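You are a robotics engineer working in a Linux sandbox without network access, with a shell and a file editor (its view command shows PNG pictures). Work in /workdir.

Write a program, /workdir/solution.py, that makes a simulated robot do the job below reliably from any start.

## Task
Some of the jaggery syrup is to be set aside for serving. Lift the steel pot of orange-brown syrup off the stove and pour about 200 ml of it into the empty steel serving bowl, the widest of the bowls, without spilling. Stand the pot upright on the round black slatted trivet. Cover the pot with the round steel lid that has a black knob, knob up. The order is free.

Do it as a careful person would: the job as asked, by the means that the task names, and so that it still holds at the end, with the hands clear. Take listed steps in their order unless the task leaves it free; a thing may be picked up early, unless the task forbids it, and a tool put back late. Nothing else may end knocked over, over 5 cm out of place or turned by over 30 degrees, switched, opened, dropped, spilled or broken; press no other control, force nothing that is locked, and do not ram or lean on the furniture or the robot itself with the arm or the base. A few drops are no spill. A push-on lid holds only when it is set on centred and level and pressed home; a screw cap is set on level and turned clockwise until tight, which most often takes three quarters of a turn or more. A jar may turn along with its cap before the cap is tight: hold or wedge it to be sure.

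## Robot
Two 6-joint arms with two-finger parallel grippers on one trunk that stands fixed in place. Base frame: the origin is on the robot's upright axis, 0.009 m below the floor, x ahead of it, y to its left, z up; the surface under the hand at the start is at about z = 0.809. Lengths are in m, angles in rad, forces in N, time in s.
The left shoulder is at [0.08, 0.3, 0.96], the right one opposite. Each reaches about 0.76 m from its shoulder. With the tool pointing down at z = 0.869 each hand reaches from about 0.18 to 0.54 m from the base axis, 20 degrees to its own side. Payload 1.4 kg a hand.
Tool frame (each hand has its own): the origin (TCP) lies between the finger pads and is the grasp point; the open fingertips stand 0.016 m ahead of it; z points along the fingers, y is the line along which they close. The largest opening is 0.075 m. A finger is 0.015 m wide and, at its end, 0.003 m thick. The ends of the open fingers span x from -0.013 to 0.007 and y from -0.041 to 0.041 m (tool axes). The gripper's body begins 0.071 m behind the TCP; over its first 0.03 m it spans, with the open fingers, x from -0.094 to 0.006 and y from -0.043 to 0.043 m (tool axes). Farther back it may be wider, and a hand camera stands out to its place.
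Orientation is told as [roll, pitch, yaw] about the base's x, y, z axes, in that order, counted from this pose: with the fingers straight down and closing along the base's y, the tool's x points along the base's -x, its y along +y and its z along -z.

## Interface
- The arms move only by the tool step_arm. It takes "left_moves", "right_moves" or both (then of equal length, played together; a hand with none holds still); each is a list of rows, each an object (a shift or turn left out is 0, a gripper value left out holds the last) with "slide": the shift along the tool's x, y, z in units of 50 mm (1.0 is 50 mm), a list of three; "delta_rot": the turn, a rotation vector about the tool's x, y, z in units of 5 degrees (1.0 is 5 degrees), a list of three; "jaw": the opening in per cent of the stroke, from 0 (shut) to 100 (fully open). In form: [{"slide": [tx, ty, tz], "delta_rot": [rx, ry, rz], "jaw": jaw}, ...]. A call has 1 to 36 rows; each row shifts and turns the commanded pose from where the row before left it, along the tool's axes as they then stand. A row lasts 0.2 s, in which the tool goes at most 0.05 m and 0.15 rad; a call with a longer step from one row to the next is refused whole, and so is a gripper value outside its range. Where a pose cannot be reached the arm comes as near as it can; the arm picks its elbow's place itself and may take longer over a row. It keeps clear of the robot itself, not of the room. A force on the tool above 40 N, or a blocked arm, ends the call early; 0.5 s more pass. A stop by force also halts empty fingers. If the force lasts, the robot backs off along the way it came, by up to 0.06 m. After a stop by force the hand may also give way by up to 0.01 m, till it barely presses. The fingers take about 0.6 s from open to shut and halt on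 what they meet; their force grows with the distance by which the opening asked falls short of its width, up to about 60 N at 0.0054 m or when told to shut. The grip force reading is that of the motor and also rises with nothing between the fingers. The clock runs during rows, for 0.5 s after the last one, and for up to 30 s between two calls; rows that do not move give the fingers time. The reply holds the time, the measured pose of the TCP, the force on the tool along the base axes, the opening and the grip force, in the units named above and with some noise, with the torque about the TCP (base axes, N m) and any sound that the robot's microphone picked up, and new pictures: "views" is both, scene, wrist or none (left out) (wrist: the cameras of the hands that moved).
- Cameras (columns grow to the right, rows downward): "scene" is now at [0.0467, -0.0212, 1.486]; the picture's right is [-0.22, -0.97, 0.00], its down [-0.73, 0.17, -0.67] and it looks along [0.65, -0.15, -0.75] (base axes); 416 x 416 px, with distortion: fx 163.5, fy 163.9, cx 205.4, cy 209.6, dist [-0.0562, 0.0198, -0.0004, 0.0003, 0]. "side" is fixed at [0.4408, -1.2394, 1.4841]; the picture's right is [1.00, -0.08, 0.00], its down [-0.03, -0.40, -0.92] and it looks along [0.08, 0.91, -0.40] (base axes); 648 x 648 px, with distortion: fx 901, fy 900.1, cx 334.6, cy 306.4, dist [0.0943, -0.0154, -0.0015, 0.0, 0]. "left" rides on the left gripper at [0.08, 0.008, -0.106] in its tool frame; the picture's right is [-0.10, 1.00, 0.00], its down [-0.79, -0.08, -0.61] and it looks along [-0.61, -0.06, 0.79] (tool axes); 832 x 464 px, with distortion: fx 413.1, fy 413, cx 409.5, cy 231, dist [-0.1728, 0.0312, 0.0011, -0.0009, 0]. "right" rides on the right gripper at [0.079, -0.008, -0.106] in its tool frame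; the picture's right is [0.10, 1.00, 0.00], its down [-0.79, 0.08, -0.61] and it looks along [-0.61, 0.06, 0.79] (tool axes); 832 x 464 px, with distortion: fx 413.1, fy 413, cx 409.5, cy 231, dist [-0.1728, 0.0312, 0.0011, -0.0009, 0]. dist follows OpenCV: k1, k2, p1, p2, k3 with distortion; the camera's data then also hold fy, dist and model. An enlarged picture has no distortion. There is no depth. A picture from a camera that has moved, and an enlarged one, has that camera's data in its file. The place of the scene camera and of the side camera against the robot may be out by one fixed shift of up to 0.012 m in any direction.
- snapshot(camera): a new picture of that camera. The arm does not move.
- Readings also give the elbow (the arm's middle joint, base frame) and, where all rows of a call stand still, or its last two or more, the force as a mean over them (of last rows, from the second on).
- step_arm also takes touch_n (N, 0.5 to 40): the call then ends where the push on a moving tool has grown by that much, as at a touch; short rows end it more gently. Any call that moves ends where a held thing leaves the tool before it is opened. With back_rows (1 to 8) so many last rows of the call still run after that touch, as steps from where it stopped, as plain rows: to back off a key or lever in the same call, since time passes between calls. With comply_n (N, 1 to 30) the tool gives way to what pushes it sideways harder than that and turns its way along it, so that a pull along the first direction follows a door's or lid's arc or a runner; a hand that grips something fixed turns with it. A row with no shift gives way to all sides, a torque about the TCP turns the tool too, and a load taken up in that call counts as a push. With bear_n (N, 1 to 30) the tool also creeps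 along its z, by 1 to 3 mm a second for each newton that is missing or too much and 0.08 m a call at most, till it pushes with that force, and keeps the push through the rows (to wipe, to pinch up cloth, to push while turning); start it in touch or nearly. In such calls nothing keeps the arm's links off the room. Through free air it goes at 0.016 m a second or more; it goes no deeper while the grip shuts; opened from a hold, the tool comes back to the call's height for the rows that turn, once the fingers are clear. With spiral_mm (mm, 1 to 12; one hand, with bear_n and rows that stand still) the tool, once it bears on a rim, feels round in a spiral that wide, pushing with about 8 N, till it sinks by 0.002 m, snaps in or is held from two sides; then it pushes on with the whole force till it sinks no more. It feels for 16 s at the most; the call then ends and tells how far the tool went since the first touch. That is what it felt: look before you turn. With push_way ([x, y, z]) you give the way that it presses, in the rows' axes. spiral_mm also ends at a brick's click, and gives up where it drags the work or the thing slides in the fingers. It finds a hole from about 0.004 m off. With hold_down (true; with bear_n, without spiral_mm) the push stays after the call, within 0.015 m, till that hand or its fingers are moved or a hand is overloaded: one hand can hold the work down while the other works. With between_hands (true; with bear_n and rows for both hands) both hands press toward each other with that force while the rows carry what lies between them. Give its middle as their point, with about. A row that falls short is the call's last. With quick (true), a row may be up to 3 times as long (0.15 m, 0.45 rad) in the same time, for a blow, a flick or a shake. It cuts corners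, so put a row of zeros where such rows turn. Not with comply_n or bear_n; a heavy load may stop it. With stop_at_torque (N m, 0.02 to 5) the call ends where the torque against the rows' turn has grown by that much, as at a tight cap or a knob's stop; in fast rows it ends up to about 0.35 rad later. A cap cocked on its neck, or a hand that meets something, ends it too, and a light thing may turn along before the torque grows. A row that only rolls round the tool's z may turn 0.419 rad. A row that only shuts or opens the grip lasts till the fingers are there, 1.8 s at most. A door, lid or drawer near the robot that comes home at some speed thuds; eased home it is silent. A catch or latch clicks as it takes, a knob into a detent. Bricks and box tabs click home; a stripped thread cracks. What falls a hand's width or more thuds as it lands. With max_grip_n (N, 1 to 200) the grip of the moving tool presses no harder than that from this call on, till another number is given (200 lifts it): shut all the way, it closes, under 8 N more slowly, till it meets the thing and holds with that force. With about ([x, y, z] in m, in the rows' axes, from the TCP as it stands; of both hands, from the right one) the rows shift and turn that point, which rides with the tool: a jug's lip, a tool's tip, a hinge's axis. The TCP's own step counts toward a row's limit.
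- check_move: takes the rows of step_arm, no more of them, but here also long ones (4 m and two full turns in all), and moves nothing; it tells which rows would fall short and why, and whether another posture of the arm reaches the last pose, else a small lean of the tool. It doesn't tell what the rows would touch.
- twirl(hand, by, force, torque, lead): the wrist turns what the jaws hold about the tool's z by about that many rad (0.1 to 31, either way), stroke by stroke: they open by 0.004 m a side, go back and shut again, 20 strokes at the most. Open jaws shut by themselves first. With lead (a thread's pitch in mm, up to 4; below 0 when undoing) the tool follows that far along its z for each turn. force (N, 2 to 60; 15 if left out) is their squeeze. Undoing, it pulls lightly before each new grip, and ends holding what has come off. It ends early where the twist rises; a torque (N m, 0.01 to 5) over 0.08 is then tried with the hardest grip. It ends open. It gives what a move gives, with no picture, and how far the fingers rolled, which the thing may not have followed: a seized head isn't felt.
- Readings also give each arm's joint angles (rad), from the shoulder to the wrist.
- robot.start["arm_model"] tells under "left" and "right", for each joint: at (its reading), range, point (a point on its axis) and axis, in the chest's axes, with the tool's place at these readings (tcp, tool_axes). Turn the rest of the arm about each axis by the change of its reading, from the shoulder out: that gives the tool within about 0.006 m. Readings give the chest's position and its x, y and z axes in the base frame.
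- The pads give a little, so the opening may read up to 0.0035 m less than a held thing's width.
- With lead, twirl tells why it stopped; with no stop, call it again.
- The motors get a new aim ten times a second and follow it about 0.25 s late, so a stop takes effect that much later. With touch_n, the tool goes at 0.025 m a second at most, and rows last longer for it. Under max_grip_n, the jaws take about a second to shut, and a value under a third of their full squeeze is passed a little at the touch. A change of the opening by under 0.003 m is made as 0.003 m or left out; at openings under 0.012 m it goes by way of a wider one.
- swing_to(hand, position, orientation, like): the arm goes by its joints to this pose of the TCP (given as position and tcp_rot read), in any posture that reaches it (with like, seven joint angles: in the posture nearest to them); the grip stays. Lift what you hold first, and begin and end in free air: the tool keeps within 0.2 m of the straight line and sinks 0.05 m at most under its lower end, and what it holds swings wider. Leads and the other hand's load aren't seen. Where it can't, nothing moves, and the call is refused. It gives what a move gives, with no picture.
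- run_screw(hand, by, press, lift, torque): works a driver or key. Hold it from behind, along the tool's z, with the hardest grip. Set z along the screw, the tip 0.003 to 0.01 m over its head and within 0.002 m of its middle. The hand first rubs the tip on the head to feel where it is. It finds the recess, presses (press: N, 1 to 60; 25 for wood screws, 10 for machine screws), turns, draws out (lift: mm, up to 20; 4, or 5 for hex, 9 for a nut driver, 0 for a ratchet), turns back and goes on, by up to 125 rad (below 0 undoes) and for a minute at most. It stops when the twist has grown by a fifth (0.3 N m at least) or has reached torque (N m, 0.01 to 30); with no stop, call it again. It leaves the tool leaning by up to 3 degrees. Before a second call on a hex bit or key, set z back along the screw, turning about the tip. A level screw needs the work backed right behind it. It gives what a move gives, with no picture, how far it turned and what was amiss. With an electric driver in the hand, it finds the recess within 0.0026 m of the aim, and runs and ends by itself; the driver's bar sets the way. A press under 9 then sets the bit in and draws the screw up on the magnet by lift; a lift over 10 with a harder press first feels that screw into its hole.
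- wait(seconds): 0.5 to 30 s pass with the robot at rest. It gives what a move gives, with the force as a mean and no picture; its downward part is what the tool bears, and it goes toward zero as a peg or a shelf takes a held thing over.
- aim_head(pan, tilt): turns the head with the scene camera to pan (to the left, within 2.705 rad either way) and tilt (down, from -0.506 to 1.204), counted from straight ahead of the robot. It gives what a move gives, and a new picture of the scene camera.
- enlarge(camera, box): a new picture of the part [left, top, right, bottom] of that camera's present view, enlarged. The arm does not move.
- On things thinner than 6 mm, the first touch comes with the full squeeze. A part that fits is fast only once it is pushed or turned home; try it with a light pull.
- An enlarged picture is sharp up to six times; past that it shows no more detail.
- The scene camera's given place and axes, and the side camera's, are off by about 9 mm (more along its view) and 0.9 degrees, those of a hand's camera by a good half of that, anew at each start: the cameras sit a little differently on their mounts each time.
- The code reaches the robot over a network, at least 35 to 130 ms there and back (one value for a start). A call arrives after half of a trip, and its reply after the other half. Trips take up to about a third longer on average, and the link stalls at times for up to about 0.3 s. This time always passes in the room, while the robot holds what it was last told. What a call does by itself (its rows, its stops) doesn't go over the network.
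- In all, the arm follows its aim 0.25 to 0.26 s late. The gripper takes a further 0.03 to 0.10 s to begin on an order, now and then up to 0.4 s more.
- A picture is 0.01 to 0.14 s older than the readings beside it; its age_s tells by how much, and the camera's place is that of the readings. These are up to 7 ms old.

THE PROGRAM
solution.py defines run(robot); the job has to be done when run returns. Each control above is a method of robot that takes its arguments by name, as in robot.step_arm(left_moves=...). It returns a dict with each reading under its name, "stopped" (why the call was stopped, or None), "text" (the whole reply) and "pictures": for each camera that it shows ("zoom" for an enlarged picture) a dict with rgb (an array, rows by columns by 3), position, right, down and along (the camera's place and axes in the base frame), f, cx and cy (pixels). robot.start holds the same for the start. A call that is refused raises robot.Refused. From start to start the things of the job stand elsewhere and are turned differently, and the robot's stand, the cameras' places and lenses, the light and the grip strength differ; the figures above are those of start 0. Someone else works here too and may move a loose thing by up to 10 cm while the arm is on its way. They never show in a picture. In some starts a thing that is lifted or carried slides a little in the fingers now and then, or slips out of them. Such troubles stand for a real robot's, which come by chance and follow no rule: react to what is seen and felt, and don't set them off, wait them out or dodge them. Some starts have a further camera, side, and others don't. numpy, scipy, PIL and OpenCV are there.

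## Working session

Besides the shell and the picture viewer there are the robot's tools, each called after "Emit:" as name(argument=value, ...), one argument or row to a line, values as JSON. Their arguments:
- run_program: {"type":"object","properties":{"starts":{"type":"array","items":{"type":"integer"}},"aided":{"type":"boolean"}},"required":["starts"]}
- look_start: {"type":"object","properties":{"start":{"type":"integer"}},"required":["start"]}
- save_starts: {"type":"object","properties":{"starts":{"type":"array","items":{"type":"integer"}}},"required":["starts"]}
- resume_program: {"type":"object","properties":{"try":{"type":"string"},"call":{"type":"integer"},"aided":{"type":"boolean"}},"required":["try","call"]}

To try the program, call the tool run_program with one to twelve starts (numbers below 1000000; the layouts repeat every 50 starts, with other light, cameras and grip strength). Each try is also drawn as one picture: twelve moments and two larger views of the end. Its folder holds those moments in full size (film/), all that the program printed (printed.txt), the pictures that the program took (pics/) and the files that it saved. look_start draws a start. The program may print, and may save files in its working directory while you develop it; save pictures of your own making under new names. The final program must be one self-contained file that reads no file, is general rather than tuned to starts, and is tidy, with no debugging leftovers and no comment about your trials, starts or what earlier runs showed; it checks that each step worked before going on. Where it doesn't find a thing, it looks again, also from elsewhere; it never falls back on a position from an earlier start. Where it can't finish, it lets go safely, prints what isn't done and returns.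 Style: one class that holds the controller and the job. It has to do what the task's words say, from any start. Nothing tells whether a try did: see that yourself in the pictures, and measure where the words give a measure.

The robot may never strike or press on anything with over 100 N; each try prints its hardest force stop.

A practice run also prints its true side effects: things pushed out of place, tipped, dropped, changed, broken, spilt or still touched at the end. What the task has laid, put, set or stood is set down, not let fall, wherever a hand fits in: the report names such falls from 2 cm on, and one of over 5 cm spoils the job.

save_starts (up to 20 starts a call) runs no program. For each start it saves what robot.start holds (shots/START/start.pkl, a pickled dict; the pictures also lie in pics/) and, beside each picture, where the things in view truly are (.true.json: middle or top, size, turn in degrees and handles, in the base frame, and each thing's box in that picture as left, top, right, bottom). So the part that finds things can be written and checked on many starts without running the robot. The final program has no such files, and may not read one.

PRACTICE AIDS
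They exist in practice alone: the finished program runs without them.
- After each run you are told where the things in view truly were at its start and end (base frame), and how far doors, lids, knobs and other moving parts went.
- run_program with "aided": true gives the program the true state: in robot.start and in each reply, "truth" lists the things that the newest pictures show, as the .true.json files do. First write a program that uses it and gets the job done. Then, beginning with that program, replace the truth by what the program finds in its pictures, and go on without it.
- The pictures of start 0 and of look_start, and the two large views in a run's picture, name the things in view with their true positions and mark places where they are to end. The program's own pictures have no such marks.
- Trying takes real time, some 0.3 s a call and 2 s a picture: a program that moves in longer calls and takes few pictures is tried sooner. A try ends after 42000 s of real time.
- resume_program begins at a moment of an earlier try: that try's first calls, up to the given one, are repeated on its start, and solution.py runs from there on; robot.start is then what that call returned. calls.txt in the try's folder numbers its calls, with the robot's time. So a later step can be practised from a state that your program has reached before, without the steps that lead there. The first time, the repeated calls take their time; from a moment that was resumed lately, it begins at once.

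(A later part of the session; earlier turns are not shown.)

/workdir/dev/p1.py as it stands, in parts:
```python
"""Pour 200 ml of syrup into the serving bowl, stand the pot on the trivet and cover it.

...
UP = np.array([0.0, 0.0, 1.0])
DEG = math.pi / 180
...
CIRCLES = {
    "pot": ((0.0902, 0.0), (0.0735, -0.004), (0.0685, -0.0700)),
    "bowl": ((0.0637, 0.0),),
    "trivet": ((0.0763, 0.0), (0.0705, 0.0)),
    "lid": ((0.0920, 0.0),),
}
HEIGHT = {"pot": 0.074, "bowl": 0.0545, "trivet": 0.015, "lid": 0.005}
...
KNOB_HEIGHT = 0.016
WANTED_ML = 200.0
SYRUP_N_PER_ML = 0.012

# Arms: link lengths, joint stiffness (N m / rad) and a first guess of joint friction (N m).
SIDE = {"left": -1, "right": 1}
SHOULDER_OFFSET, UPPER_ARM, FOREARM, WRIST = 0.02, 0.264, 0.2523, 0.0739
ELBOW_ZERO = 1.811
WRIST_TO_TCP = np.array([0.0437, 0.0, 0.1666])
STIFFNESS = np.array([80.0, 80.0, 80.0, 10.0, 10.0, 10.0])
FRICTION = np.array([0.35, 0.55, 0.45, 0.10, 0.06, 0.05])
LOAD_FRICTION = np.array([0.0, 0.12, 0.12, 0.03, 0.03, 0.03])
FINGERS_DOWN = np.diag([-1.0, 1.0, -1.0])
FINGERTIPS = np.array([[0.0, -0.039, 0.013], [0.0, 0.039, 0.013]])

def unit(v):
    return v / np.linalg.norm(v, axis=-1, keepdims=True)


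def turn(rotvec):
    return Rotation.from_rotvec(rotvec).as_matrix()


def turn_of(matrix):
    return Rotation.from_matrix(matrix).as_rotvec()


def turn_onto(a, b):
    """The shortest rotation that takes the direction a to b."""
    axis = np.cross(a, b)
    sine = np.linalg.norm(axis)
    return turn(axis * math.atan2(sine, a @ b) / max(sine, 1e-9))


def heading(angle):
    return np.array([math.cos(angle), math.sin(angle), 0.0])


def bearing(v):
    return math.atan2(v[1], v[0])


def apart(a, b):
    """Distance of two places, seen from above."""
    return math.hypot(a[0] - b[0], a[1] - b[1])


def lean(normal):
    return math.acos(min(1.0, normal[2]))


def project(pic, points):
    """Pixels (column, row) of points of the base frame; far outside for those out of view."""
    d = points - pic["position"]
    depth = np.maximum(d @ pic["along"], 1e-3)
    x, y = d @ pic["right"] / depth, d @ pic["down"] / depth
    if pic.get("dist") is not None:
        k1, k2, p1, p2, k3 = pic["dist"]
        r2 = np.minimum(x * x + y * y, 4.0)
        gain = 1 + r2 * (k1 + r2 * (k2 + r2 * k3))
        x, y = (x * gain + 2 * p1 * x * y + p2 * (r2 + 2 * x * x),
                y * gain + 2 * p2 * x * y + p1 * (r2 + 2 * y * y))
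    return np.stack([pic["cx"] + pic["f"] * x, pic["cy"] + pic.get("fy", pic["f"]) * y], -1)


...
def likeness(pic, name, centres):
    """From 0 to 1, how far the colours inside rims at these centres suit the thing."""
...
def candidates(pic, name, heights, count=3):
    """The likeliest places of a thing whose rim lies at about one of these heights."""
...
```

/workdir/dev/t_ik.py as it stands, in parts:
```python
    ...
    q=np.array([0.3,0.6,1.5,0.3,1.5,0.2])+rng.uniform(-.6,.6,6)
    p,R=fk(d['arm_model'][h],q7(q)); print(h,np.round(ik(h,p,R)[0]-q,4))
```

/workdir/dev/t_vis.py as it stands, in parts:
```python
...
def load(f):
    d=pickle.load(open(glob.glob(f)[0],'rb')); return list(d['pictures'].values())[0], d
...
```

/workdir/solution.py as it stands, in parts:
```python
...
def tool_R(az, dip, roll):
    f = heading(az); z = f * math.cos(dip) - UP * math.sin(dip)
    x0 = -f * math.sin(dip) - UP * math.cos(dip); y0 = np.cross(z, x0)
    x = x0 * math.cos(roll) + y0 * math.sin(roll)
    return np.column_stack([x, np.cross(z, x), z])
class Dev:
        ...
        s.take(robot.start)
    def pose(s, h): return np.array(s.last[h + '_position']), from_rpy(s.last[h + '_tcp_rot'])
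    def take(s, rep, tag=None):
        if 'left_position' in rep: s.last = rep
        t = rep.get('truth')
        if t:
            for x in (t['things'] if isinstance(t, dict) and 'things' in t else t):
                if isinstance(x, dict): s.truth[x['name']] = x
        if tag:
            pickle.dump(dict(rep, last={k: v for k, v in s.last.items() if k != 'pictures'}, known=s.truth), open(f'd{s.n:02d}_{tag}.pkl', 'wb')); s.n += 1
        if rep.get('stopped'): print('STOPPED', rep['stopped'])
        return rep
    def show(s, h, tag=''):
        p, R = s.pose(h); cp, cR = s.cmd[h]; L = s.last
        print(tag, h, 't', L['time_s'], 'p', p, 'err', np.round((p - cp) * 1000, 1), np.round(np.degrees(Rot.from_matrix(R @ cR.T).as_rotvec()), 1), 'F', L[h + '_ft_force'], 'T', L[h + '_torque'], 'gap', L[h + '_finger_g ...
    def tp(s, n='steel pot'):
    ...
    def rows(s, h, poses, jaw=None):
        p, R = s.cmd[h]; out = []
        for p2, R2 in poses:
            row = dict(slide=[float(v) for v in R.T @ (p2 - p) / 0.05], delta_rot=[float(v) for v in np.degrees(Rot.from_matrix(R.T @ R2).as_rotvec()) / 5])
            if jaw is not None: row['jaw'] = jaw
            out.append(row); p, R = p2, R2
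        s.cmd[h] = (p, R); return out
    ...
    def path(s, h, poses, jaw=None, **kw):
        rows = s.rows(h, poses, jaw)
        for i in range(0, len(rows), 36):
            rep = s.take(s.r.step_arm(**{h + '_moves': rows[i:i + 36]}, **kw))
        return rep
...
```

```bash
cd /workdir/dev; cat > p2.py <<'EOF'


def tool_axes(azimuth, dip, roll=0.0):
    """Axes of a tool that points this way, so far under the horizon, and is rolled so far."""
    return turn(azimuth * UP) @ turn([0, math.pi / 2 + dip, 0]) @ turn(roll * UP)


def wrist_of(arm, pose):
    return pose[0] - pose[1] @ WRIST_TO_TCP - arm.shoulder


def joints_for(arm, pose):
    """Joint angles for a pose of the tool, and the room left to the arm's limits (mm or degrees)."""
    wrist, (x, _, z) = wrist_of(arm, pose), pose[1].T
    ahead = heading(bearing(wrist))
    aside = math.asin(np.clip(z @ np.cross(UP, ahead), -1, 1))
    dip = math.atan2(-z[2], z @ ahead)
    out, up = wrist @ ahead - SHOULDER_OFFSET - WRIST * math.cos(dip), wrist[2] + WRIST * math.sin(dip)
    span, slope = math.hypot(out, up), math.atan2(up, out)
    upper, fore = (math.acos(np.clip((a * a + span * span - b * b) / (2 * a * span), -1, 1))
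                   for a, b in ((UPPER_ARM, FOREARM), (FOREARM, UPPER_ARM)))
    shoulder, elbow = math.pi / 2 - slope - upper, ELBOW_STRAIGHT + upper + fore
    unrolled = -ahead * math.sin(dip) - UP * math.cos(dip)
    roll = math.atan2(x @ np.cross(z, unrolled), x @ unrolled)
    joints = np.array([arm.side * bearing(wrist), shoulder, elbow, math.pi / 2 + dip - shoulder - elbow,
                       math.pi / 2 - arm.side * aside, arm.side * roll])
    room = min(np.minimum(joints - arm.low, arm.high - joints).min() / DEG - 5,
               (joints[3] - arm.low[3]) / DEG - 15, 75 - abs(aside) / DEG,
               1000 * (UPPER_ARM + FOREARM - span), 500 * (wrist @ ahead - 0.14))
    return joints, room


def chain(arm, joints):
    """The tool's pose at these joint angles, a point on each joint's axis, and the axes."""
    ahead = heading(arm.side * joints[0])
    left = np.cross(UP, ahead)
    upper, fore, hand, unrolled = (ahead * math.sin(a) + UP * math.cos(a) for a in (
        joints[1], joints[1:3].sum() - ELBOW_STRAIGHT, joints[1:4].sum(), joints[1:4].sum() + math.pi / 2))
    points = arm.shoulder + np.cumsum([0 * UP, SHOULDER_OFFSET * ahead, UPPER_ARM * upper,
                                       FOREARM * fore, WRIST * hand, 0 * UP], 0)
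    z = hand * math.sin(joints[4]) + arm.side * left * math.cos(joints[4])
    x = turn(arm.side * joints[5] * z) @ unrolled
    rotation = np.column_stack([x, np.cross(z, x), z])
    axes = np.array([arm.side * UP, left, left, left, arm.side * unrolled, arm.side * z])
    return (points[-1] + rotation @ WRIST_TO_TCP, rotation), points, axes


def way_between(arm, start, end, speed):
    """Poses for rows that start and stop softly; the wrist goes round the shoulder, not through it."""
    a, b = wrist_of(arm, start), wrist_of(arm, end)
    sweep = bearing(b) - bearing(a)
    back = turn(-sweep * UP)
    twist = turn_of(start[1].T @ back @ end[1])
    length = np.linalg.norm(end[0] - start[0]) + 0.3 * np.linalg.norm(twist)
    count = max(3, math.ceil(max(length / speed, 0.6 * math.sqrt(length) / speed) / ROW_SECONDS))
    poses = []
    for share in (1 - np.cos(np.linspace(0, math.pi, count + 1)[1:])) / 2:
        swept = turn(share * sweep * UP)
        rotation = swept @ start[1] @ turn(share * twist)
        poses.append((arm.shoulder + swept @ (a + share * (back @ b - a)) + rotation @ WRIST_TO_TCP, rotation))
    return poses


def rows_between(start, end):
    """Rows of step_arm that lead from one pose to another."""
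    shift, twist = end[0] - start[0], turn_of(start[1].T @ end[1])
    count = 1 + int(max(np.linalg.norm(shift) / 0.048, np.linalg.norm(twist) / 0.145))
    return [{"slide": (shift @ start[1] @ turn(twist * k / count) / count / 0.05).tolist(),
             "delta_rot": (twist / count / (5 * DEG)).tolist()} for k in range(count)]


def torque_terms(arm, joints):
    """What weight, friction and steady offsets (the arm's model) each add to the joints' torques."""
    (position, rotation), points, axes = chain(arm, joints)
    lever = (np.cross(position + rotation @ arm.load_centre - points, UP) * axes).sum(1)
    friction = FRICTION + LOAD_FRICTION * np.abs(arm.model[0] * lever)
    return np.column_stack([lever, np.diag(friction * arm.sliding), np.diag(FRICTION)]), friction


def pouring_pose(bowl, azimuth, tilt):
    """Centre and axes of the pot's rim when it is rolled to the left with its lip over the bowl."""
    axes = turn(azimuth * UP) @ turn([-tilt, 0, 0])
    height = HEIGHT["pot"] * math.cos(tilt) - 0.02 * math.sin(tilt) + 0.028
    lip = bowl + height * UP - 0.012 * heading(azimuth + math.pi / 2)
    return lip - CIRCLES["pot"][0][0] * axes[:, 1], axes


class SyrupServer:
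    """The controller of both arms and the job."""

    def __init__(self, robot):
        self.robot = robot
        self.readings = robot.start
        self.arms = [self.describe_arm(hand) for hand in SIDE]
        self.arm = self.arms[0]
        self.head_view = None
        self.head_tilt_error = np.eye(3)
        self.things = {}
        self.grip = None
        self.poured = 0.0
        self.pour_tilt = 12 * DEG

    # Arms

    def describe_arm(self, hand):
        model = self.readings["arm_model"][hand]
        low, high = np.delete(model["range"], 2, 0).T
        shoulder = np.r_[model["point"][0][:2], model["point"][1][2]] + self.readings["chest position"]
        arm = SimpleNamespace(hand=hand, side=SIDE[hand], low=low, high=high, shoulder=shoulder,
                              model=np.r_[0.0, [0.85] * 6, [0.0] * 6], doubt=np.diag(MODEL_DOUBT ** 2),
                              sliding=np.zeros(6), load_centre=np.zeros(3), camera_shift=None)
        arm.aim = self.pose(arm)
        return arm

    def pose(self, arm):
        rotation = Rotation.from_euler("xyz", self.readings[arm.hand + "_tcp_rot"]).as_matrix()
        return np.array(self.readings[arm.hand + "_position"]), rotation @ FINGERS_DOWN

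    def aim_for(self, arm, joints):
        """The pose to command so that the soft joints come to these angles."""
        joints = joints + torque_terms(arm, joints)[0] @ arm.model / STIFFNESS
        joints[2] = max(joints[2], ELBOW_STRAIGHT + 0.12)
        return chain(arm, np.clip(joints, arm.low + 0.02, arm.high - 0.02))[0]

    def play(self, arm, rows):
        for first in range(0, len(rows), 36):
            self.readings = self.robot.step_arm(**{arm.hand + "_moves": rows[first:first + 36]})
            lost = self.grip and self.gap(arm) < GRIPS[self.grip.name].gaps[0]
            if lost:
                self.grip, arm.model[0] = None, 0.0
            if self.readings["stopped"]:
                arm.aim = self.aim_for(arm, joints_for(arm, self.pose(arm))[0])
            if lost or self.readings["stopped"]:
                raise RuntimeError("the load left the fingers" if lost else self.readings["stopped"])

    def gap(self, arm):
        return self.readings[arm.hand + "_finger_gap"]

    def set_jaw(self, arm, opening):
        self.play(arm, [{"jaw": opening}] * 2)

    def move(self, arm, pose, speed=0.12, weight=None, free=True):
        """Leads the tool to a pose, while the weight that it bears may change. Only a move that
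        ends in free air teaches the model."""
        start = self.pose(arm)
        way = way_between(arm, start, pose, speed)
        weights = np.linspace(arm.model[0], arm.model[0] if weight is None else weight, len(way) + 1)
        joints, rows = joints_for(arm, start)[0], []
        for step, arm.model[0] in zip(way, weights[1:]):
            before, joints = joints, joints_for(arm, step)[0]
            arm.sliding = np.clip(arm.sliding + (joints - before) / 0.0015, -1, 1)
            last, arm.aim = arm.aim, self.aim_for(arm, joints)
            rows += rows_between(last, arm.aim)
        self.play(arm, rows)
        if free:
            self.learn(arm)

    def learn(self, arm):
        """A Kalman step on the arm's model, from how far the joints rest off their command."""
        joints = joints_for(arm, self.pose(arm))[0]
        terms, friction = torque_terms(arm, joints)
        torques = STIFFNESS * (joints_for(arm, arm.aim)[0] - joints)
        arm.doubt += np.diag(np.r_[0.04 * arm.model[0], [0.02] * 6, [0.2] * 6] ** 2)
        noise = np.diag((friction * (1.15 - np.abs(arm.sliding))) ** 2)
        gain = arm.doubt @ terms.T @ np.linalg.inv(terms @ arm.doubt @ terms.T + noise)
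        arm.model += gain @ (torques - terms @ arm.model)
        arm.doubt -= gain @ terms @ arm.doubt

    def settle(self, arm, pose, speed=0.12, within=0.003):
        for _ in range(3):
            self.move(arm, pose, speed)
            if np.linalg.norm(self.pose(arm)[0] - pose[0]) < within:
                return

    def park(self, arm):
        """Lifts the empty hand and takes it to its own side, out of the head's view."""
        position, rotation = self.pose(arm)
        if position[2] < 0.98:
            self.move(arm, (np.r_[position[:2], 1.0] - 0.03 * rotation[:, 2] * [1, 1, 0], rotation), 0.15, free=False)
        arm.aim = arm.shoulder + [0.02, -0.32 * arm.side, 0.09], tool_axes(-1.5 * arm.side, 1.2)
        self.readings = self.robot.swing_to(
            hand=arm.hand, position=arm.aim[0].tolist(), like=np.insert(joints_for(arm, arm.aim)[0], 2, 0).tolist(),
            orientation=Rotation.from_matrix(arm.aim[1] @ FINGERS_DOWN).as_euler("xyz").tolist())

    # Eyes

    def levelled(self, pic):
        axes = np.column_stack([self.head_view[key] for key in CAMERA_AXES])
        return {**pic, **{key: axes @ self.head_tilt_error @ axes.T @ pic[key] for key in CAMERA_AXES}}

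    def close_up(self, centre, half=0.16):
        view = self.levelled(self.head_view)
        size = np.array(view["rgb"].shape[1::-1])
        width = min(round(2 * half * view["f"] / np.linalg.norm(centre - view["position"])), size.min())
        corner = np.clip(np.round(project(view, centre) - width / 2), 0, size - width)
        box = [int(v) for v in (*corner, *(corner + width))]
        return self.levelled(self.robot.enlarge(camera="scene", box=box)["pictures"]["zoom"])

    def find(self, name, *feet):
        """Looks about for a thing whose foot is at about one of these heights."""
        heights = np.array(feet) + HEIGHT[name]
        for pan, tilt in HEAD_POSES:
            self.readings = self.robot.aim_head(pan=pan, tilt=tilt)
            self.head_view = self.readings["pictures"]["scene"]
            for centre in candidates(self.levelled(self.head_view), name, heights):
                pic = self.close_up(centre)
                rim = fit_rim(pic, name, centre, span=0.015, depth=0.06)
                if (rim.seen > 0.6 and np.abs(rim.centre[2] - heights).min() < 0.025
                        and likeness(pic, name, rim.centre[None])[0] > 0.3):
                    self.things[name] = rim
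                    return rim
        raise RuntimeError(f"the {name} is not to be seen")

    def survey(self):
        """Finds the things, and from their level rims the head camera's own tilt."""
        for arm in self.arms:
            self.park(arm)
        for name in ("bowl", "lid", "trivet"):
            self.find(name, *COUNTER_HEIGHTS)
        self.find("pot", *(self.things["bowl"].centre[2] - HEIGHT["bowl"] + STOVE_HEIGHTS))
        level = turn_onto(unit(sum(self.things[name].normal for name in ("bowl", "lid", "pot"))), UP)
        axes = np.column_stack([self.head_view[key] for key in CAMERA_AXES])
        self.head_tilt_error = axes.T @ level @ axes @ self.head_tilt_error
        eye = self.head_view["position"]
        for rim in self.things.values():
            rim.centre, rim.normal = eye + level @ (rim.centre - eye), UP
        self.counter = np.mean([self.things[name].centre[2] - HEIGHT[name] for name in ("bowl", "lid")])
        self.burner = self.things["pot"].centre - HEIGHT["pot"] * UP

    def still_there(self, name, pic=None):
        """Whether a thing that the arm may partly hide lies where it was last seen."""
        known = self.things[name]
        rim = fit_rim(pic or self.close_up(known.centre), name, known.centre, span=0.008, depth=0, tilt=0)
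        if rim.seen < 0.28 or apart(rim.centre, known.centre) > 0.01:
            return False
        known.centre = rim.centre
        return True

    def hand_view(self, arm):
        pic = self.robot.snapshot(camera=arm.hand)["pictures"][arm.hand]
        if arm.camera_shift is None:
            return pic
        return {**pic, "position": pic["position"] + self.pose(arm)[1] @ arm.camera_shift}

    def raise_hand(self, arm, azimuth):
        """Brings the open hand high over the counter; the first time, it checks its camera there."""
        self.set_jaw(arm, 100)
        for dip in (25, 15, 5):
            self.move(arm, (arm.shoulder + 0.19 * UP + 0.48 * heading(azimuth), tool_axes(azimuth, dip * DEG)), 0.2)
            if arm.camera_shift is None:
                arm.camera_shift = camera_offset(self.hand_view(arm), self.pose(arm))
            if arm.camera_shift is not None:
                return

    def sight(self, arm, name, guess, span):
        """Where a level rim lies for this arm, and the turn from true directions to its readings."""
        position = self.pose(arm)[0]
        rim = fit_rim(self.hand_view(arm), name, guess, span=span, depth=0.03, tilt=0.1)
        if rim.seen < 0.42 or lean(rim.normal) > 10 * DEG:
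            raise RuntimeError(f"the {name} is not where it was")
        skew = turn_onto(UP, rim.normal)
        return position + (rim.centre - position) @ skew, skew

    # Holding

    def grasp(self, arm, name, azimuth):
        """Shuts the fingers on a thing and notes how it lies in the hand."""
        self.set_jaw(arm, 0)
        spec, centre = GRIPS[name], self.things[name].centre
        position, rotation = self.pose(arm)
        if not spec.gaps[0] < self.gap(arm) < spec.gaps[1]:
            self.withdraw(arm, name)
            raise RuntimeError(f"the fingers missed the {name}")
        axes = turn(azimuth * UP)
        self.grip = SimpleNamespace(name=name, tool=axes.T @ rotation, home=centre,
                                    shift=centre + axes @ spec.point - position)
        arm.load_centre = (spec.weight_centre - spec.point) @ self.grip.tool
        arm.doubt[0, 0] = (0.3 * spec.weight) ** 2

    def held_pose(self):
        """Centre and axes of the held thing's rim, as the head camera would see them."""
        position, rotation = self.pose(self.arm)
        axes = rotation @ self.grip.tool.T
        return position + self.grip.shift - axes @ GRIPS[self.grip.name].point, axes

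    def tool_for(self, centre, axes):
        return centre + axes @ GRIPS[self.grip.name].point - self.grip.shift, axes @ self.grip.tool

    def best_azimuth(self, poses_at, liked):
        """The way to point the held thing, nearest to the liked one, that leaves the arm room."""
        def merit(azimuth):
            room = min(joints_for(self.arm, self.tool_for(*pose))[1] for pose in poses_at(azimuth))
            return min(room, 15) - 5 * abs(azimuth - liked)
        return max(np.arange(-120, 121, 2) * DEG, key=merit)

    def track(self, pic=None, span=0.02):
        """Corrects the grip's data by a look at the held thing; tells whether it was seen."""
        centre, axes = self.held_pose()
        rim = fit_rim(pic or self.close_up(centre), self.grip.name, centre, axes[:, 2], span, span, 4 * span)
        if rim.seen < 0.45:
            return False
        position, rotation = self.pose(self.arm)
        axes = turn_onto(axes[:, 2], rim.normal) @ axes
        self.grip.tool = axes.T @ rotation
        self.grip.shift = rim.centre + axes @ GRIPS[self.grip.name].point - position
        return True

    def bring(self, centre, axes, within, speed=0.1):
        """Carries the held thing to a pose, till the head camera sees it there."""
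        for _ in range(4):
            self.settle(self.arm, self.tool_for(centre, axes), speed, within)
            if not (self.track() or self.track(span=0.045)):
                raise RuntimeError(f"the {self.grip.name} is not to be seen in the hand")
            seen_centre, seen_axes = self.held_pose()
            if (apart(seen_centre, centre) < within and abs(seen_centre[2] - centre[2]) < 2 * within
                    and np.linalg.norm(seen_axes[:, 2] - axes[:, 2]) < 2.5 * DEG):
                return

    def lift(self, height):
        """Takes over the held thing's weight, then raises it."""
        arm, spec = self.arm, GRIPS[self.grip.name]
        centre, axes = self.held_pose()
        self.move(arm, self.tool_for(centre + 0.008 * UP, axes), 0.025, spec.weight, free=False)
        self.move(arm, self.tool_for(centre + 0.04 * UP - 0.008 * axes[:, 0], axes), 0.06)
        self.bring(centre + height * UP - 0.025 * axes[:, 0], axes, 0.012)

    def set_down(self, centre):
        """Lowers the held thing till its support bears it, and lets go."""
        arm, name = self.arm, self.grip.name
        axes = turn(bearing(self.held_pose()[1][:, 0]) * UP)
        self.move(arm, self.tool_for(centre + 0.002 * UP, axes), 0.04, free=False)
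        self.move(arm, self.tool_for(centre - 0.004 * UP, axes), 0.02, 0.0, free=False)
        self.grip = None
        arm.doubt[0], arm.doubt[:, 0] = 0.0, 0.0
        self.things[name].centre = centre
        self.withdraw(arm, name)

    def withdraw(self, arm, name):
        """Eases the joints, so that the hand won't spring, opens it and backs it off."""
        last, arm.aim = arm.aim, self.pose(arm)
        arm.sliding = np.zeros(6)
        self.play(arm, rows_between(last, arm.aim))
        self.set_jaw(arm, GRIPS[name].opening)
        position, rotation = self.pose(arm)
        self.move(arm, (position - 0.07 * rotation[:, 2], rotation), 0.08)

    # The job

    def take_pot(self):
        spec = GRIPS["pot"]
        pot = self.find("pot", self.burner[2], self.counter + HEIGHT["trivet"]).centre

        def grasp_pose(centre, azimuth):
            return centre + turn(azimuth * UP) @ spec.point, tool_axes(azimuth, 10 * DEG, math.pi / 2)

        def merit(option):
            arm, azimuth = option
            room = min(joints_for(arm, grasp_pose(pot - back * heading(azimuth), azimuth))[1] for back in (0, 0.08))
            return min(room, 20) + 30 * (arm.hand == "left" and room > 3) - abs(azimuth - bearing(pot - arm.shoulder))

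        arm, azimuth = max(((arm, a * DEG) for arm in self.arms for a in range(-90, 91, 2)), key=merit)
        self.arm = arm
        self.raise_hand(arm, bearing(pot - arm.shoulder))
        position, rotation = grasp_pose(pot, azimuth)
        self.move(arm, (position + rotation @ [0.04, 0, -0.08] + 0.05 * UP, rotation), 0.2)
        centre, skew = self.sight(arm, "pot", pot, 0.045)
        position, rotation = grasp_pose(centre, azimuth)
        self.set_jaw(arm, spec.opening)
        self.settle(arm, (position - 0.035 * rotation[:, 2], skew @ rotation))
        self.move(arm, (position + 0.005 * rotation[:, 2], skew @ rotation), 0.05, free=False)
        self.grasp(arm, "pot", azimuth)
        self.lift(0.055)

    def carry_pot_over(self, place, azimuth):
        """Carries the pot level, above the stove and all that lies on the counter."""
        height = self.burner[2] + HEIGHT["pot"] + 0.05
        centre, axes = self.held_pose()
        axes = turn(bearing(axes[:, 0]) * UP)
        if centre[0] > self.burner[0] - 0.1:
            centre = centre - 0.15 * axes[:, 0]
        self.move(self.arm, self.tool_for(np.r_[centre[:2], height], axes))
        self.bring(np.r_[place[:2], height], turn(azimuth * UP), 0.015)

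    def pour(self):
        if self.grip is None:
            self.take_pot()
        if not self.still_there("bowl"):
            self.find("bowl", self.counter)
        bowl = self.things["bowl"]
        azimuth = self.best_azimuth(lambda a: [pouring_pose(bowl.centre, a, t * DEG) for t in (0, 30, 55)],
                                    bearing(bowl.centre - self.head_view["position"]) - 15 * DEG)
        self.carry_pot_over(pouring_pose(bowl.centre, azimuth, 0)[0], azimuth)
        centre, axes = pouring_pose(bowl.centre, azimuth, 5 * DEG)
        self.bring(centre + 0.025 * UP, axes, 0.012)
        try:
            self.tip_till_full(bowl, azimuth)
        finally:
            if self.grip:
                self.move(self.arm, self.tool_for(*pouring_pose(bowl.centre, azimuth, self.pour_tilt - 15 * DEG)))
                self.readings = self.robot.wait(seconds=3)
        self.poured = syrup_in(self.close_up(bowl.centre, 0.11), bowl) or 0.0
        self.move(self.arm, self.tool_for(*pouring_pose(bowl.centre + 0.02 * UP, azimuth, 0)))

    def tip_till_full(self, bowl, azimuth):
        for _ in range(70):
            centre, axes = pouring_pose(bowl.centre, azimuth, self.pour_tilt)
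            self.move(self.arm, self.tool_for(centre, axes), 0.08)
            self.readings = self.robot.wait(seconds=1.0)
            pic = self.close_up((centre + bowl.centre) / 2)
            if not self.still_there("bowl", pic):
                raise RuntimeError("the bowl is not where it was")
            self.track(pic, 0.012)
            self.poured = syrup_in(pic, bowl) or self.poured
            missing = WANTED_ML - self.poured
            if missing < 2:
                return
            self.pour_tilt += np.clip((missing - 25) / 50, 0.3, 2.0) * DEG
        raise RuntimeError("the bowl does not fill")

    def stand_pot(self):
        if self.grip is None:
            self.take_pot()
        trivet = self.things["trivet"]
        azimuth = self.best_azimuth(
            lambda a: [(trivet.centre + up * UP - back * heading(a), turn(a * UP))
                       for up, back in ((0.07, 0), (0.25, 0), (0.08, 0.07))],
            bearing(trivet.centre - self.arm.shoulder))
        self.carry_pot_over(trivet.centre, azimuth)
        for clearance, within in ((0.07, 0.015), (0.025, 0.006)):
            self.bring(trivet.centre + (HEIGHT["pot"] + clearance) * UP, turn(azimuth * UP), within)
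            self.still_there("trivet")
        self.set_down(trivet.centre + HEIGHT["pot"] * UP)
        self.park(self.arm)
        pot = self.find("pot", trivet.centre[2])
        if apart(pot.centre, trivet.centre) > 0.02 or lean(pot.normal) > 3 * DEG:
            raise RuntimeError("the pot does not stand well on the trivet")

    def cover_pot(self):
        spec = GRIPS["lid"]
        pot = self.things["pot"].centre
        lid = self.find("lid", self.counter, pot[2]).centre

        def grasp_pose(arm, centre, dip):
            azimuth = bearing(centre - arm.shoulder)
            return centre + turn(azimuth * UP) @ spec.point, tool_axes(azimuth, dip)

        def merit(option):
            arm, dip = option
            return min(*(joints_for(arm, grasp_pose(arm, at + 0.04 * UP, dip))[1] for at in (lid, pot)), 15) + dip

        arm, dip = max(((arm, dip * DEG) for arm in self.arms for dip in range(45, 61)), key=merit)
        self.arm = arm
        azimuth = bearing(lid - arm.shoulder)
        self.raise_hand(arm, azimuth)
        position, rotation = grasp_pose(arm, lid, dip)
        self.move(arm, (position + 0.075 * UP - 0.02 * heading(azimuth), rotation), 0.15)
        centre, skew = self.sight(arm, "lid", lid, 0.045)
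        position = centre + turn(azimuth * UP) @ spec.point
        self.settle(arm, (position + 0.03 * UP, skew @ rotation))
        self.set_jaw(arm, spec.opening)
        self.move(arm, (position, skew @ rotation), 0.05, free=False)
        self.grasp(arm, "lid", azimuth)
        self.lift(max(0.05, pot[2] + 0.05 - lid[2]))
        axes = turn(bearing(pot - arm.shoulder) * UP)
        self.bring(pot + 0.045 * UP, axes, 0.01)
        self.bring(pot + 0.02 * UP, axes, 0.0025)
        self.set_down(pot + 0.001 * UP)
        self.park(arm)
        lid = self.find("lid", self.counter, pot[2])
        if apart(lid.centre, pot) > 0.007 or lean(lid.normal) > 2 * DEG:
            raise RuntimeError("the lid does not sit well on the pot")

    def run(self):
        steps = [("find the things", self.survey), ("pour the syrup", self.pour),
                 ("stand the pot on the trivet", self.stand_pot), ("cover the pot", self.cover_pot)]
        for done, (_, step) in enumerate(steps):
            try:
                step()
            except (RuntimeError, self.robot.Refused) as trouble:
                print(f"Not done ({trouble}):", ", ".join(what for what, _ in steps[done:]))
                return
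        print(f"Done: about {self.poured:.0f} ml are in the bowl, and the covered pot is on the trivet.")


def run(robot):
    SyrupServer(robot).run()
EOF
python3 - <<'EOF'
s=open('/workdir/dev/p1.py').read()
s=s.replace('''SYRUP_N_PER_ML = 0.012
''','''
# Grips: the point to take and the weight's centre (in the rim's axes, x along the fingers), a first
# guess of the weight (N), the opening to come with (per cent) and the gaps that tell of a hold.
GRIPS = {
    "pot": SimpleNamespace(point=np.array([-0.089, 0.0, -0.001]), weight_centre=-0.05 * UP,
                           weight=8.5, opening=50, gaps=(0.0008, 0.007)),
    "lid": SimpleNamespace(point=np.array([-0.004, 0.0, KNOB_HEIGHT + 0.002]), weight_centre=0 * UP,
                           weight=1.2, opening=70, gaps=(0.016, 0.03)),
}

# Looking: pan and tilt of the head, and the heights at which to seek the counter and, over it, the stove.
HEAD_POSES = ((0.0, 0.88), (0.0, 0.88), (-0.35, 0.95), (0.35, 0.95), (0.0, 0.65))
CAMERA_AXES = ("right", "down", "along")
COUNTER_HEIGHTS = np.array([0.775, 0.80, 0.825])
STOVE_HEIGHTS = np.array([0.12, 0.145, 0.17])
''')
s=s.replace('ELBOW_ZERO = 1.811','ELBOW_STRAIGHT = 0.2402')
s=s.replace('FINGERS_DOWN = np','MODEL_DOUBT = np.array([0.0] + [0.25] * 6 + [0.4] * 6)\nFINGERS_DOWN = np')
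s=s.replace('[[0.0, -0.039, 0.013], [0.0, 0.039, 0.013]]','[[0.003, -0.039, 0.013], [0.003, 0.039, 0.013]]')
open('/workdir/dev/p1.py','w').write(s)
EOF
cat > hook.py <<'EOF'


# ---- development hook
import pickle, traceback
np.set_printoptions(precision=4, suppress=True, linewidth=220)
_G = SimpleNamespace(truth={}, fresh=set(), n=0, calls=0, srv=None)
_NAMES = {'pot': 'steel pot', 'bowl': 'steel serving bowl', 'trivet': 'trivet', 'lid': 'steel pot lid'}
def _true(name):
    t = _G.truth.get(_NAMES[name])
    return f" TRUE {t['centre']} tilt {t.get('tilt')} yaw {t.get('yaw')} {t.get('foot_top_z')}" if t and _NAMES[name] in _G.fresh else ''
class _Proxy:
    def __init__(s, r): s.r = r; s.start = r.start; s.Refused = r.Refused
    def __getattr__(s, k):
        def f(**a):
            _G.calls += 1
            rep = getattr(s.r, k)(**a)
            if rep.get('pictures'):
                _G.fresh = set()
                for t in rep.get('truth') or []: _G.truth[t['name']] = t; _G.fresh.add(t['name'])
            snd = [l for l in rep.get('text', '').split('\n') if 'sound' in l or 'heard' in l or 'short' in l or 'slid' in l]
            if rep.get('stopped') or snd: print('   !!', _G.calls, k, rep.get('stopped'), snd)
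            return rep
        return f
_fit = fit_rim
def fit_rim(pic, name, centre, *a, **k):
    r = _fit(pic, name, centre, *a, **k)
    print(f'  #{_G.calls} fit {name} {r.centre} d {np.round((r.centre - centre) * 1000)} n {np.round(np.degrees(np.arcsin(r.normal[:2])), 1)} lean {lean(r.normal) / DEG:.1f} seen {r.seen:.2f}' + _true(name))
    pickle.dump(dict(pic=pic, name=name, centre=centre, a=a, k=k, r=r, truth={n: _G.truth[n] for n in _G.fresh}), open(f'f{_G.calls:03d}_{name}.pkl', 'wb'))
    return r
_syr = syrup_in
def syrup_in(pic, bowl):
    v = _syr(pic, bowl); print(f'  #{_G.calls} SYRUP', v and round(v), 'tilt', round(_G.srv.pour_tilt / DEG, 1), 't', _G.srv.readings['time_s'], 'W', round(_G.srv.arm.model[0], 2)); return v
_off = camera_offset
def camera_offset(pic, pose):
    v = _off(pic, pose); print('  cam offset', v); return v
_move = SyrupServer.move
def _mv(self, arm, pose, *a, **k):
    try: _move(self, arm, pose, *a, **k)
    finally:
        p, R = self.pose(arm); q, room = joints_for(arm, pose); L = self.readings
        print(f"    #{_G.calls} mv {arm.hand[0]} t{L['time_s']} to {np.round(pose[0], 3)} room {room:.0f} err {np.round((p - pose[0]) * 1000)} dq {np.round((joints_for(arm, (p, R))[0] - q) / DEG, 1)} s {np.round(arm.sliding).astype(int)} W {arm.model[0]:.1f} F {L[arm.hand + '_ft_force']} gap {self.gap(arm)}")
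SyrupServer.move = _mv
def _wrap(n):
    f = getattr(SyrupServer, n)
    def g(self, *a, **k):
        print('>>', n, '#', _G.calls, [x for x in a if isinstance(x, (str, float))])
        try: return f(self, *a, **k)
        except Exception as e: print('XX', n, repr(e)); raise
    setattr(SyrupServer, n, g)
for _n in ('survey', 'take_pot', 'grasp', 'lift', 'pour', 'stand_pot', 'set_down', 'withdraw', 'cover_pot', 'park', 'carry_pot_over', 'recover', 'take_lid'):
    if hasattr(SyrupServer, _n): _wrap(_n)
def run(robot):
    import sys
    out = sys.stdout; sys.stdout = open('log.txt', 'w')
    try:
        _G.srv = SyrupServer(_Proxy(robot)); _G.srv.run()
        for a in _G.srv.arms: print('model', a.hand, np.round(a.model, 2))
    except Exception: print(traceback.format_exc())
    sys.stdout.close(); sys.stdout = out
    L = open('log.txt').read().split('\n')
    print('\n'.join([l for l in L if l[:2] in ('XX', 'Do', 'No', 'Tr') or '!!' in l or 'Error' in l][-8:]))
EOF
cat > mk.sh <<'EOF'
cd /workdir/dev; if [ "$1" = final ]; then cat p1.py p2.py > ../solution.py; else cat p1.py p2.py hook.py $1 > ../solution.py; fi; python3 -m py_compile ../solution.py
EOF
sh mk.sh; cat > t_k.py <<'EOF'
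import sys,pickle; sys.path[:0]=['/workdir','/workdir/dev']
import solution as S, lib, numpy as np
from types import SimpleNamespace as N
r=N(start=pickle.load(open('/workdir/shots/0/start.pkl','rb')))
s=S.SyrupServer(r)
print(np.abs(S.tool_axes(.3,.4,.5)-lib.tool_R(.3,.4,.5)).max())
for a in s.arms:
    q,room=S.joints_for(a,a.aim); print(q,room,r.start[a.hand+'_joint angles'])
    q=np.array([.3,.5,1.2,-.3,1.2,.7]); (p,R),o,ax=S.chain(a,q); p2,R2,o2,ax2=lib.chain(a.hand,q)
    print(np.abs(p-p2).max(),np.abs(R-R2).max(),np.abs(o-o2).max(),np.abs(ax-ax2).max(),S.joints_for(a,(p,R)))
    w=S.way_between(a,a.aim,(p,R),.12); print(len(w),np.abs(w[-1][0]-p).max(),np.abs(w[-1][1]-R).max())
    P,Q=a.aim
    for row in S.rows_between(a.aim,(p,R)):
        P=P+Q@np.array(row['slide'])*.05; Q=Q@S.turn(np.radians(5*np.array(row['delta_rot'])))
    print(np.abs(P-p).max(),np.abs(Q-R).max())
EOF
python3 t_k.py
```

```text
2.220446049250313e-16
[ 0.0006  0.4636  1.6285  1.0456  1.5618 -0.0044] 23.09076235294186 [0.0, 0.466, 0.0, 1.627, 1.045, 1.562, -0.005]
0.00020092104645441644 1.1102230246251565e-16 0.00020092104645441644 1.1102230246251565e-16 (array([ 0.3,  0.5,  1.2, -0.3,  1.2,  0.7]), 53.75493541569878)Traceback (most recent call last):
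  File "/workdir/dev/t_k.py", line 11, in <module>
    w=S.way_between(a,a.aim,(p,R),.12); print(len(w),np.abs(w[-1][0]-p).max(),np.abs(w[-1][1]-R).max())
  File "/workdir/solution.py", line 369, in way_between
    count = max(3, math.ceil(max(length / speed, 0.6 * math.sqrt(length) / speed) / ROW_SECONDS))
                                                                                    ^^^^^^^^^^^
NameError: name 'ROW_SECONDS' is not defined
```

```bash
cd /workdir/dev; sed -i 's/^FINGERS_DOWN = /ROW_SECONDS = 0.2\nFINGERS_DOWN = /' p1.py; sed -i 's|math.ceil(max(length / speed, 0.6 \* math.sqrt(length) / speed) / ROW_SECONDS)|math.ceil(max(length, 0.6 * math.sqrt(length)) / speed / ROW_SECONDS)|' p2.py; sh mk.sh; python3 t_k.py
```

```text
2.220446049250313e-16
[ 0.0006  0.4636  1.6285  1.0456  1.5618 -0.0044] 23.09076235294186 [0.0, 0.466, 0.0, 1.627, 1.045, 1.562, -0.005]
0.00020092104645441644 1.1102230246251565e-16 0.00020092104645441644 1.1102230246251565e-16 (array([ 0.3,  0.5,  1.2, -0.3,  1.2,  0.7]), 53.75493541569878)
42 5.551115123125783e-17 4.440892098500626e-16
2.220446049250313e-16 5.551115123125783e-16
[ 0.0062  0.4653  1.6303  1.0439  1.5778 -0.0048] 23.187430577673187 [0.005, 0.468, 0.0, 1.628, 1.044, 1.578, -0.005]
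0.00020092104645441644 1.1102230246251565e-16 0.00020092104645441644 1.1102230246251565e-16 (array([ 0.3,  0.5,  1.2, -0.3,  1.2,  0.7]), 53.75493541569878)
43 2.220446049250313e-16 4.440892098500626e-16
4.440892098500626e-16 1.7763568394002505e-15
```

Emit:
run_program(
  starts=[2,0],
  aided=true,
)

```text
start 2: the program ran to its end; ended at 198 s after 130 calls; force stops 0; side effects: pot lid is still touched; picture: runs/008_start2/film.png
truly, at the start (base frame, m): steel pot middle [0.781, 0.081, 0.987], turned -87.0 degrees; steel serving bowl middle [0.441, -0.152, 0.832], turned -23.0 degrees; trivet middle [0.545, 0.074, 0.812], turned -144.0 degrees; steel pot lid middle [0.48, 0.284, 0.818], turned -87.0 degrees; right burner knob middle [0.654, -0.317, 0.86], turned to 0.0 degrees (shut 0.0, open 170.0); wire strainer middle [0.604, 0.434, 0.829], turned -84.0 degrees; rear burner knob middle [0.644, -0.152, 0.86], turned to 0.0 degrees (shut 0.0, open 170.0); pot tongs middle [0.711, 0.344, 0.81], turned -79.0 degrees; tongs arm middle [0.73, 0.333, 0.812], turned to 9.0 degrees (shut 0.0, open 32.0); left burner knob middle [0.635, 0.012, 0.86], turned to 0.0 degrees (shut 0.0, open 170.0); pan support middle [0.806, -0.368, 0.929], turned -87.0 degrees; burner head middle [0.806, -0.368, 0.922], turned -87.0 degrees; pressure cooker middle [0.786, -0.429, 1.008], turned -109.0 degrees; burner head middle [0.781, 0.081, 0.922], turned -87.0 degrees; pan support middle [0.782, 0.079, 0.929], turned -87.0 degrees; small steel bowl middle [0.805, 0.468, 0.824], turned -87.0 degrees
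truly, at the end (base frame, m): steel pot middle [0.546, 0.072, 0.857], turned -63.0 degrees; steel serving bowl middle [0.441, -0.152, 0.832], turned -23.0 degrees; trivet middle [0.545, 0.074, 0.812], turned -144.0 degrees; steel pot lid middle [0.4, 0.323, 0.953], turned -89.0 degrees; wire strainer middle [0.604, 0.434, 0.829], turned -84.0 degrees; pot tongs middle [0.711, 0.344, 0.81], turned -79.0 degrees; tongs arm middle [0.73, 0.333, 0.812], turned to 9.0 degrees (shut 0.0, open 32.0)
truly, parts that move: right burner knob turns from 0 (shut) to 170 (open) degrees: 0 at the start, 0 to 0 on the way, 0 at the end; rear burner knob turns from 0 (shut) to 170 (open) degrees: 0 at the start, 0 to 0 on the way, 0 at the end; tongs arm turns from 0 (shut) to 32 (open) degrees: 9 at the start, 9 to 9 on the way, 9 at the end; left burner knob turns from 0 (shut) to 170 (open) degrees: 0 at the start, 0 to 0 on the way, 0 at the end; left vessel cupboard door turns from 0 (shut) to 108 (open) degrees: 0 at the start, 0 to 0 on the way, 0 at the end
XX lift RuntimeError('the lid is not to be seen in the hand')
XX cover_pot RuntimeError('the lid is not to be seen in the hand')
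Not done (the lid is not to be seen in the hand): cover the pot

start 0: the program ran to its end; ended at 239 s after 160 calls; force stops 0; side effects: none; picture: runs/008_start0/film.png
truly, at the start (base frame, m): steel pot middle [0.76, -0.116, 0.991], turned -92.0 degrees; steel serving bowl middle [0.498, -0.359, 0.836], turned -116.0 degrees; trivet middle [0.515, -0.116, 0.816], turned 2.0 degrees; steel pot lid middle [0.359, 0.172, 0.822], turned 180.0 degrees; rear burner knob middle [0.602, -0.334, 0.864], turned to 0.0 degrees (shut 0.0, open 170.0); wire strainer middle [0.619, 0.253, 0.833], turned -89.0 degrees; left burner knob middle [0.609, -0.17, 0.864], turned to 0.0 degrees (shut 0.0, open 170.0); right burner knob middle [0.595, -0.499, 0.864], turned to 0.0 degrees (shut 0.0, open 170.0); pot tongs middle [0.716, 0.153, 0.814], turned -84.0 degrees; tongs arm middle [0.735, 0.14, 0.816], turned to 9.0 degrees (shut 0.0, open 32.0); small steel bowl middle [0.772, 0.389, 0.828], turned -92.0 degrees; burner head middle [0.76, -0.116, 0.926], turned -92.0 degrees; pan support middle [0.762, -0.118, 0.933], turned -92.0 degrees; small steel bowl middle [0.822, 0.267, 0.828], turned -92.0 degrees; pan support middle [0.742, -0.565, 0.933], turned -92.0 degrees; steel plate middle [0.692, 0.623, 0.819], turned -92.0 degrees
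truly, at the end (base frame, m): steel pot middle [0.514, -0.114, 0.861], turned -48.0 degrees; steel serving bowl middle [0.498, -0.359, 0.836], turned -116.0 degrees; trivet middle [0.515, -0.116, 0.816], turned 2.0 degrees; steel pot lid middle [0.513, -0.116, 0.907], turned 145.0 degrees
truly, parts that move: rear burner knob turns from 0 (shut) to 170 (open) degrees: 0 at the start, 0 to 0 on the way, 0 at the end; left burner knob turns from 0 (shut) to 170 (open) degrees: 0 at the start, 0 to 0 on the way, 0 at the end; right burner knob turns from 0 (shut) to 170 (open) degrees: 0 at the start, 0 to 0 on the way, 0 at the end; tongs arm turns from 0 (shut) to 32 (open) degrees: 9 at the start, 9 to 9 on the way, 9 at the end; left vessel cupboard door turns from 0 (shut) to 108 (open) degrees: 0 at the start, 0 to 0 on the way, 0 at the end
Done: about 209 ml are in the bowl, and the covered pot is on the trivet.
```

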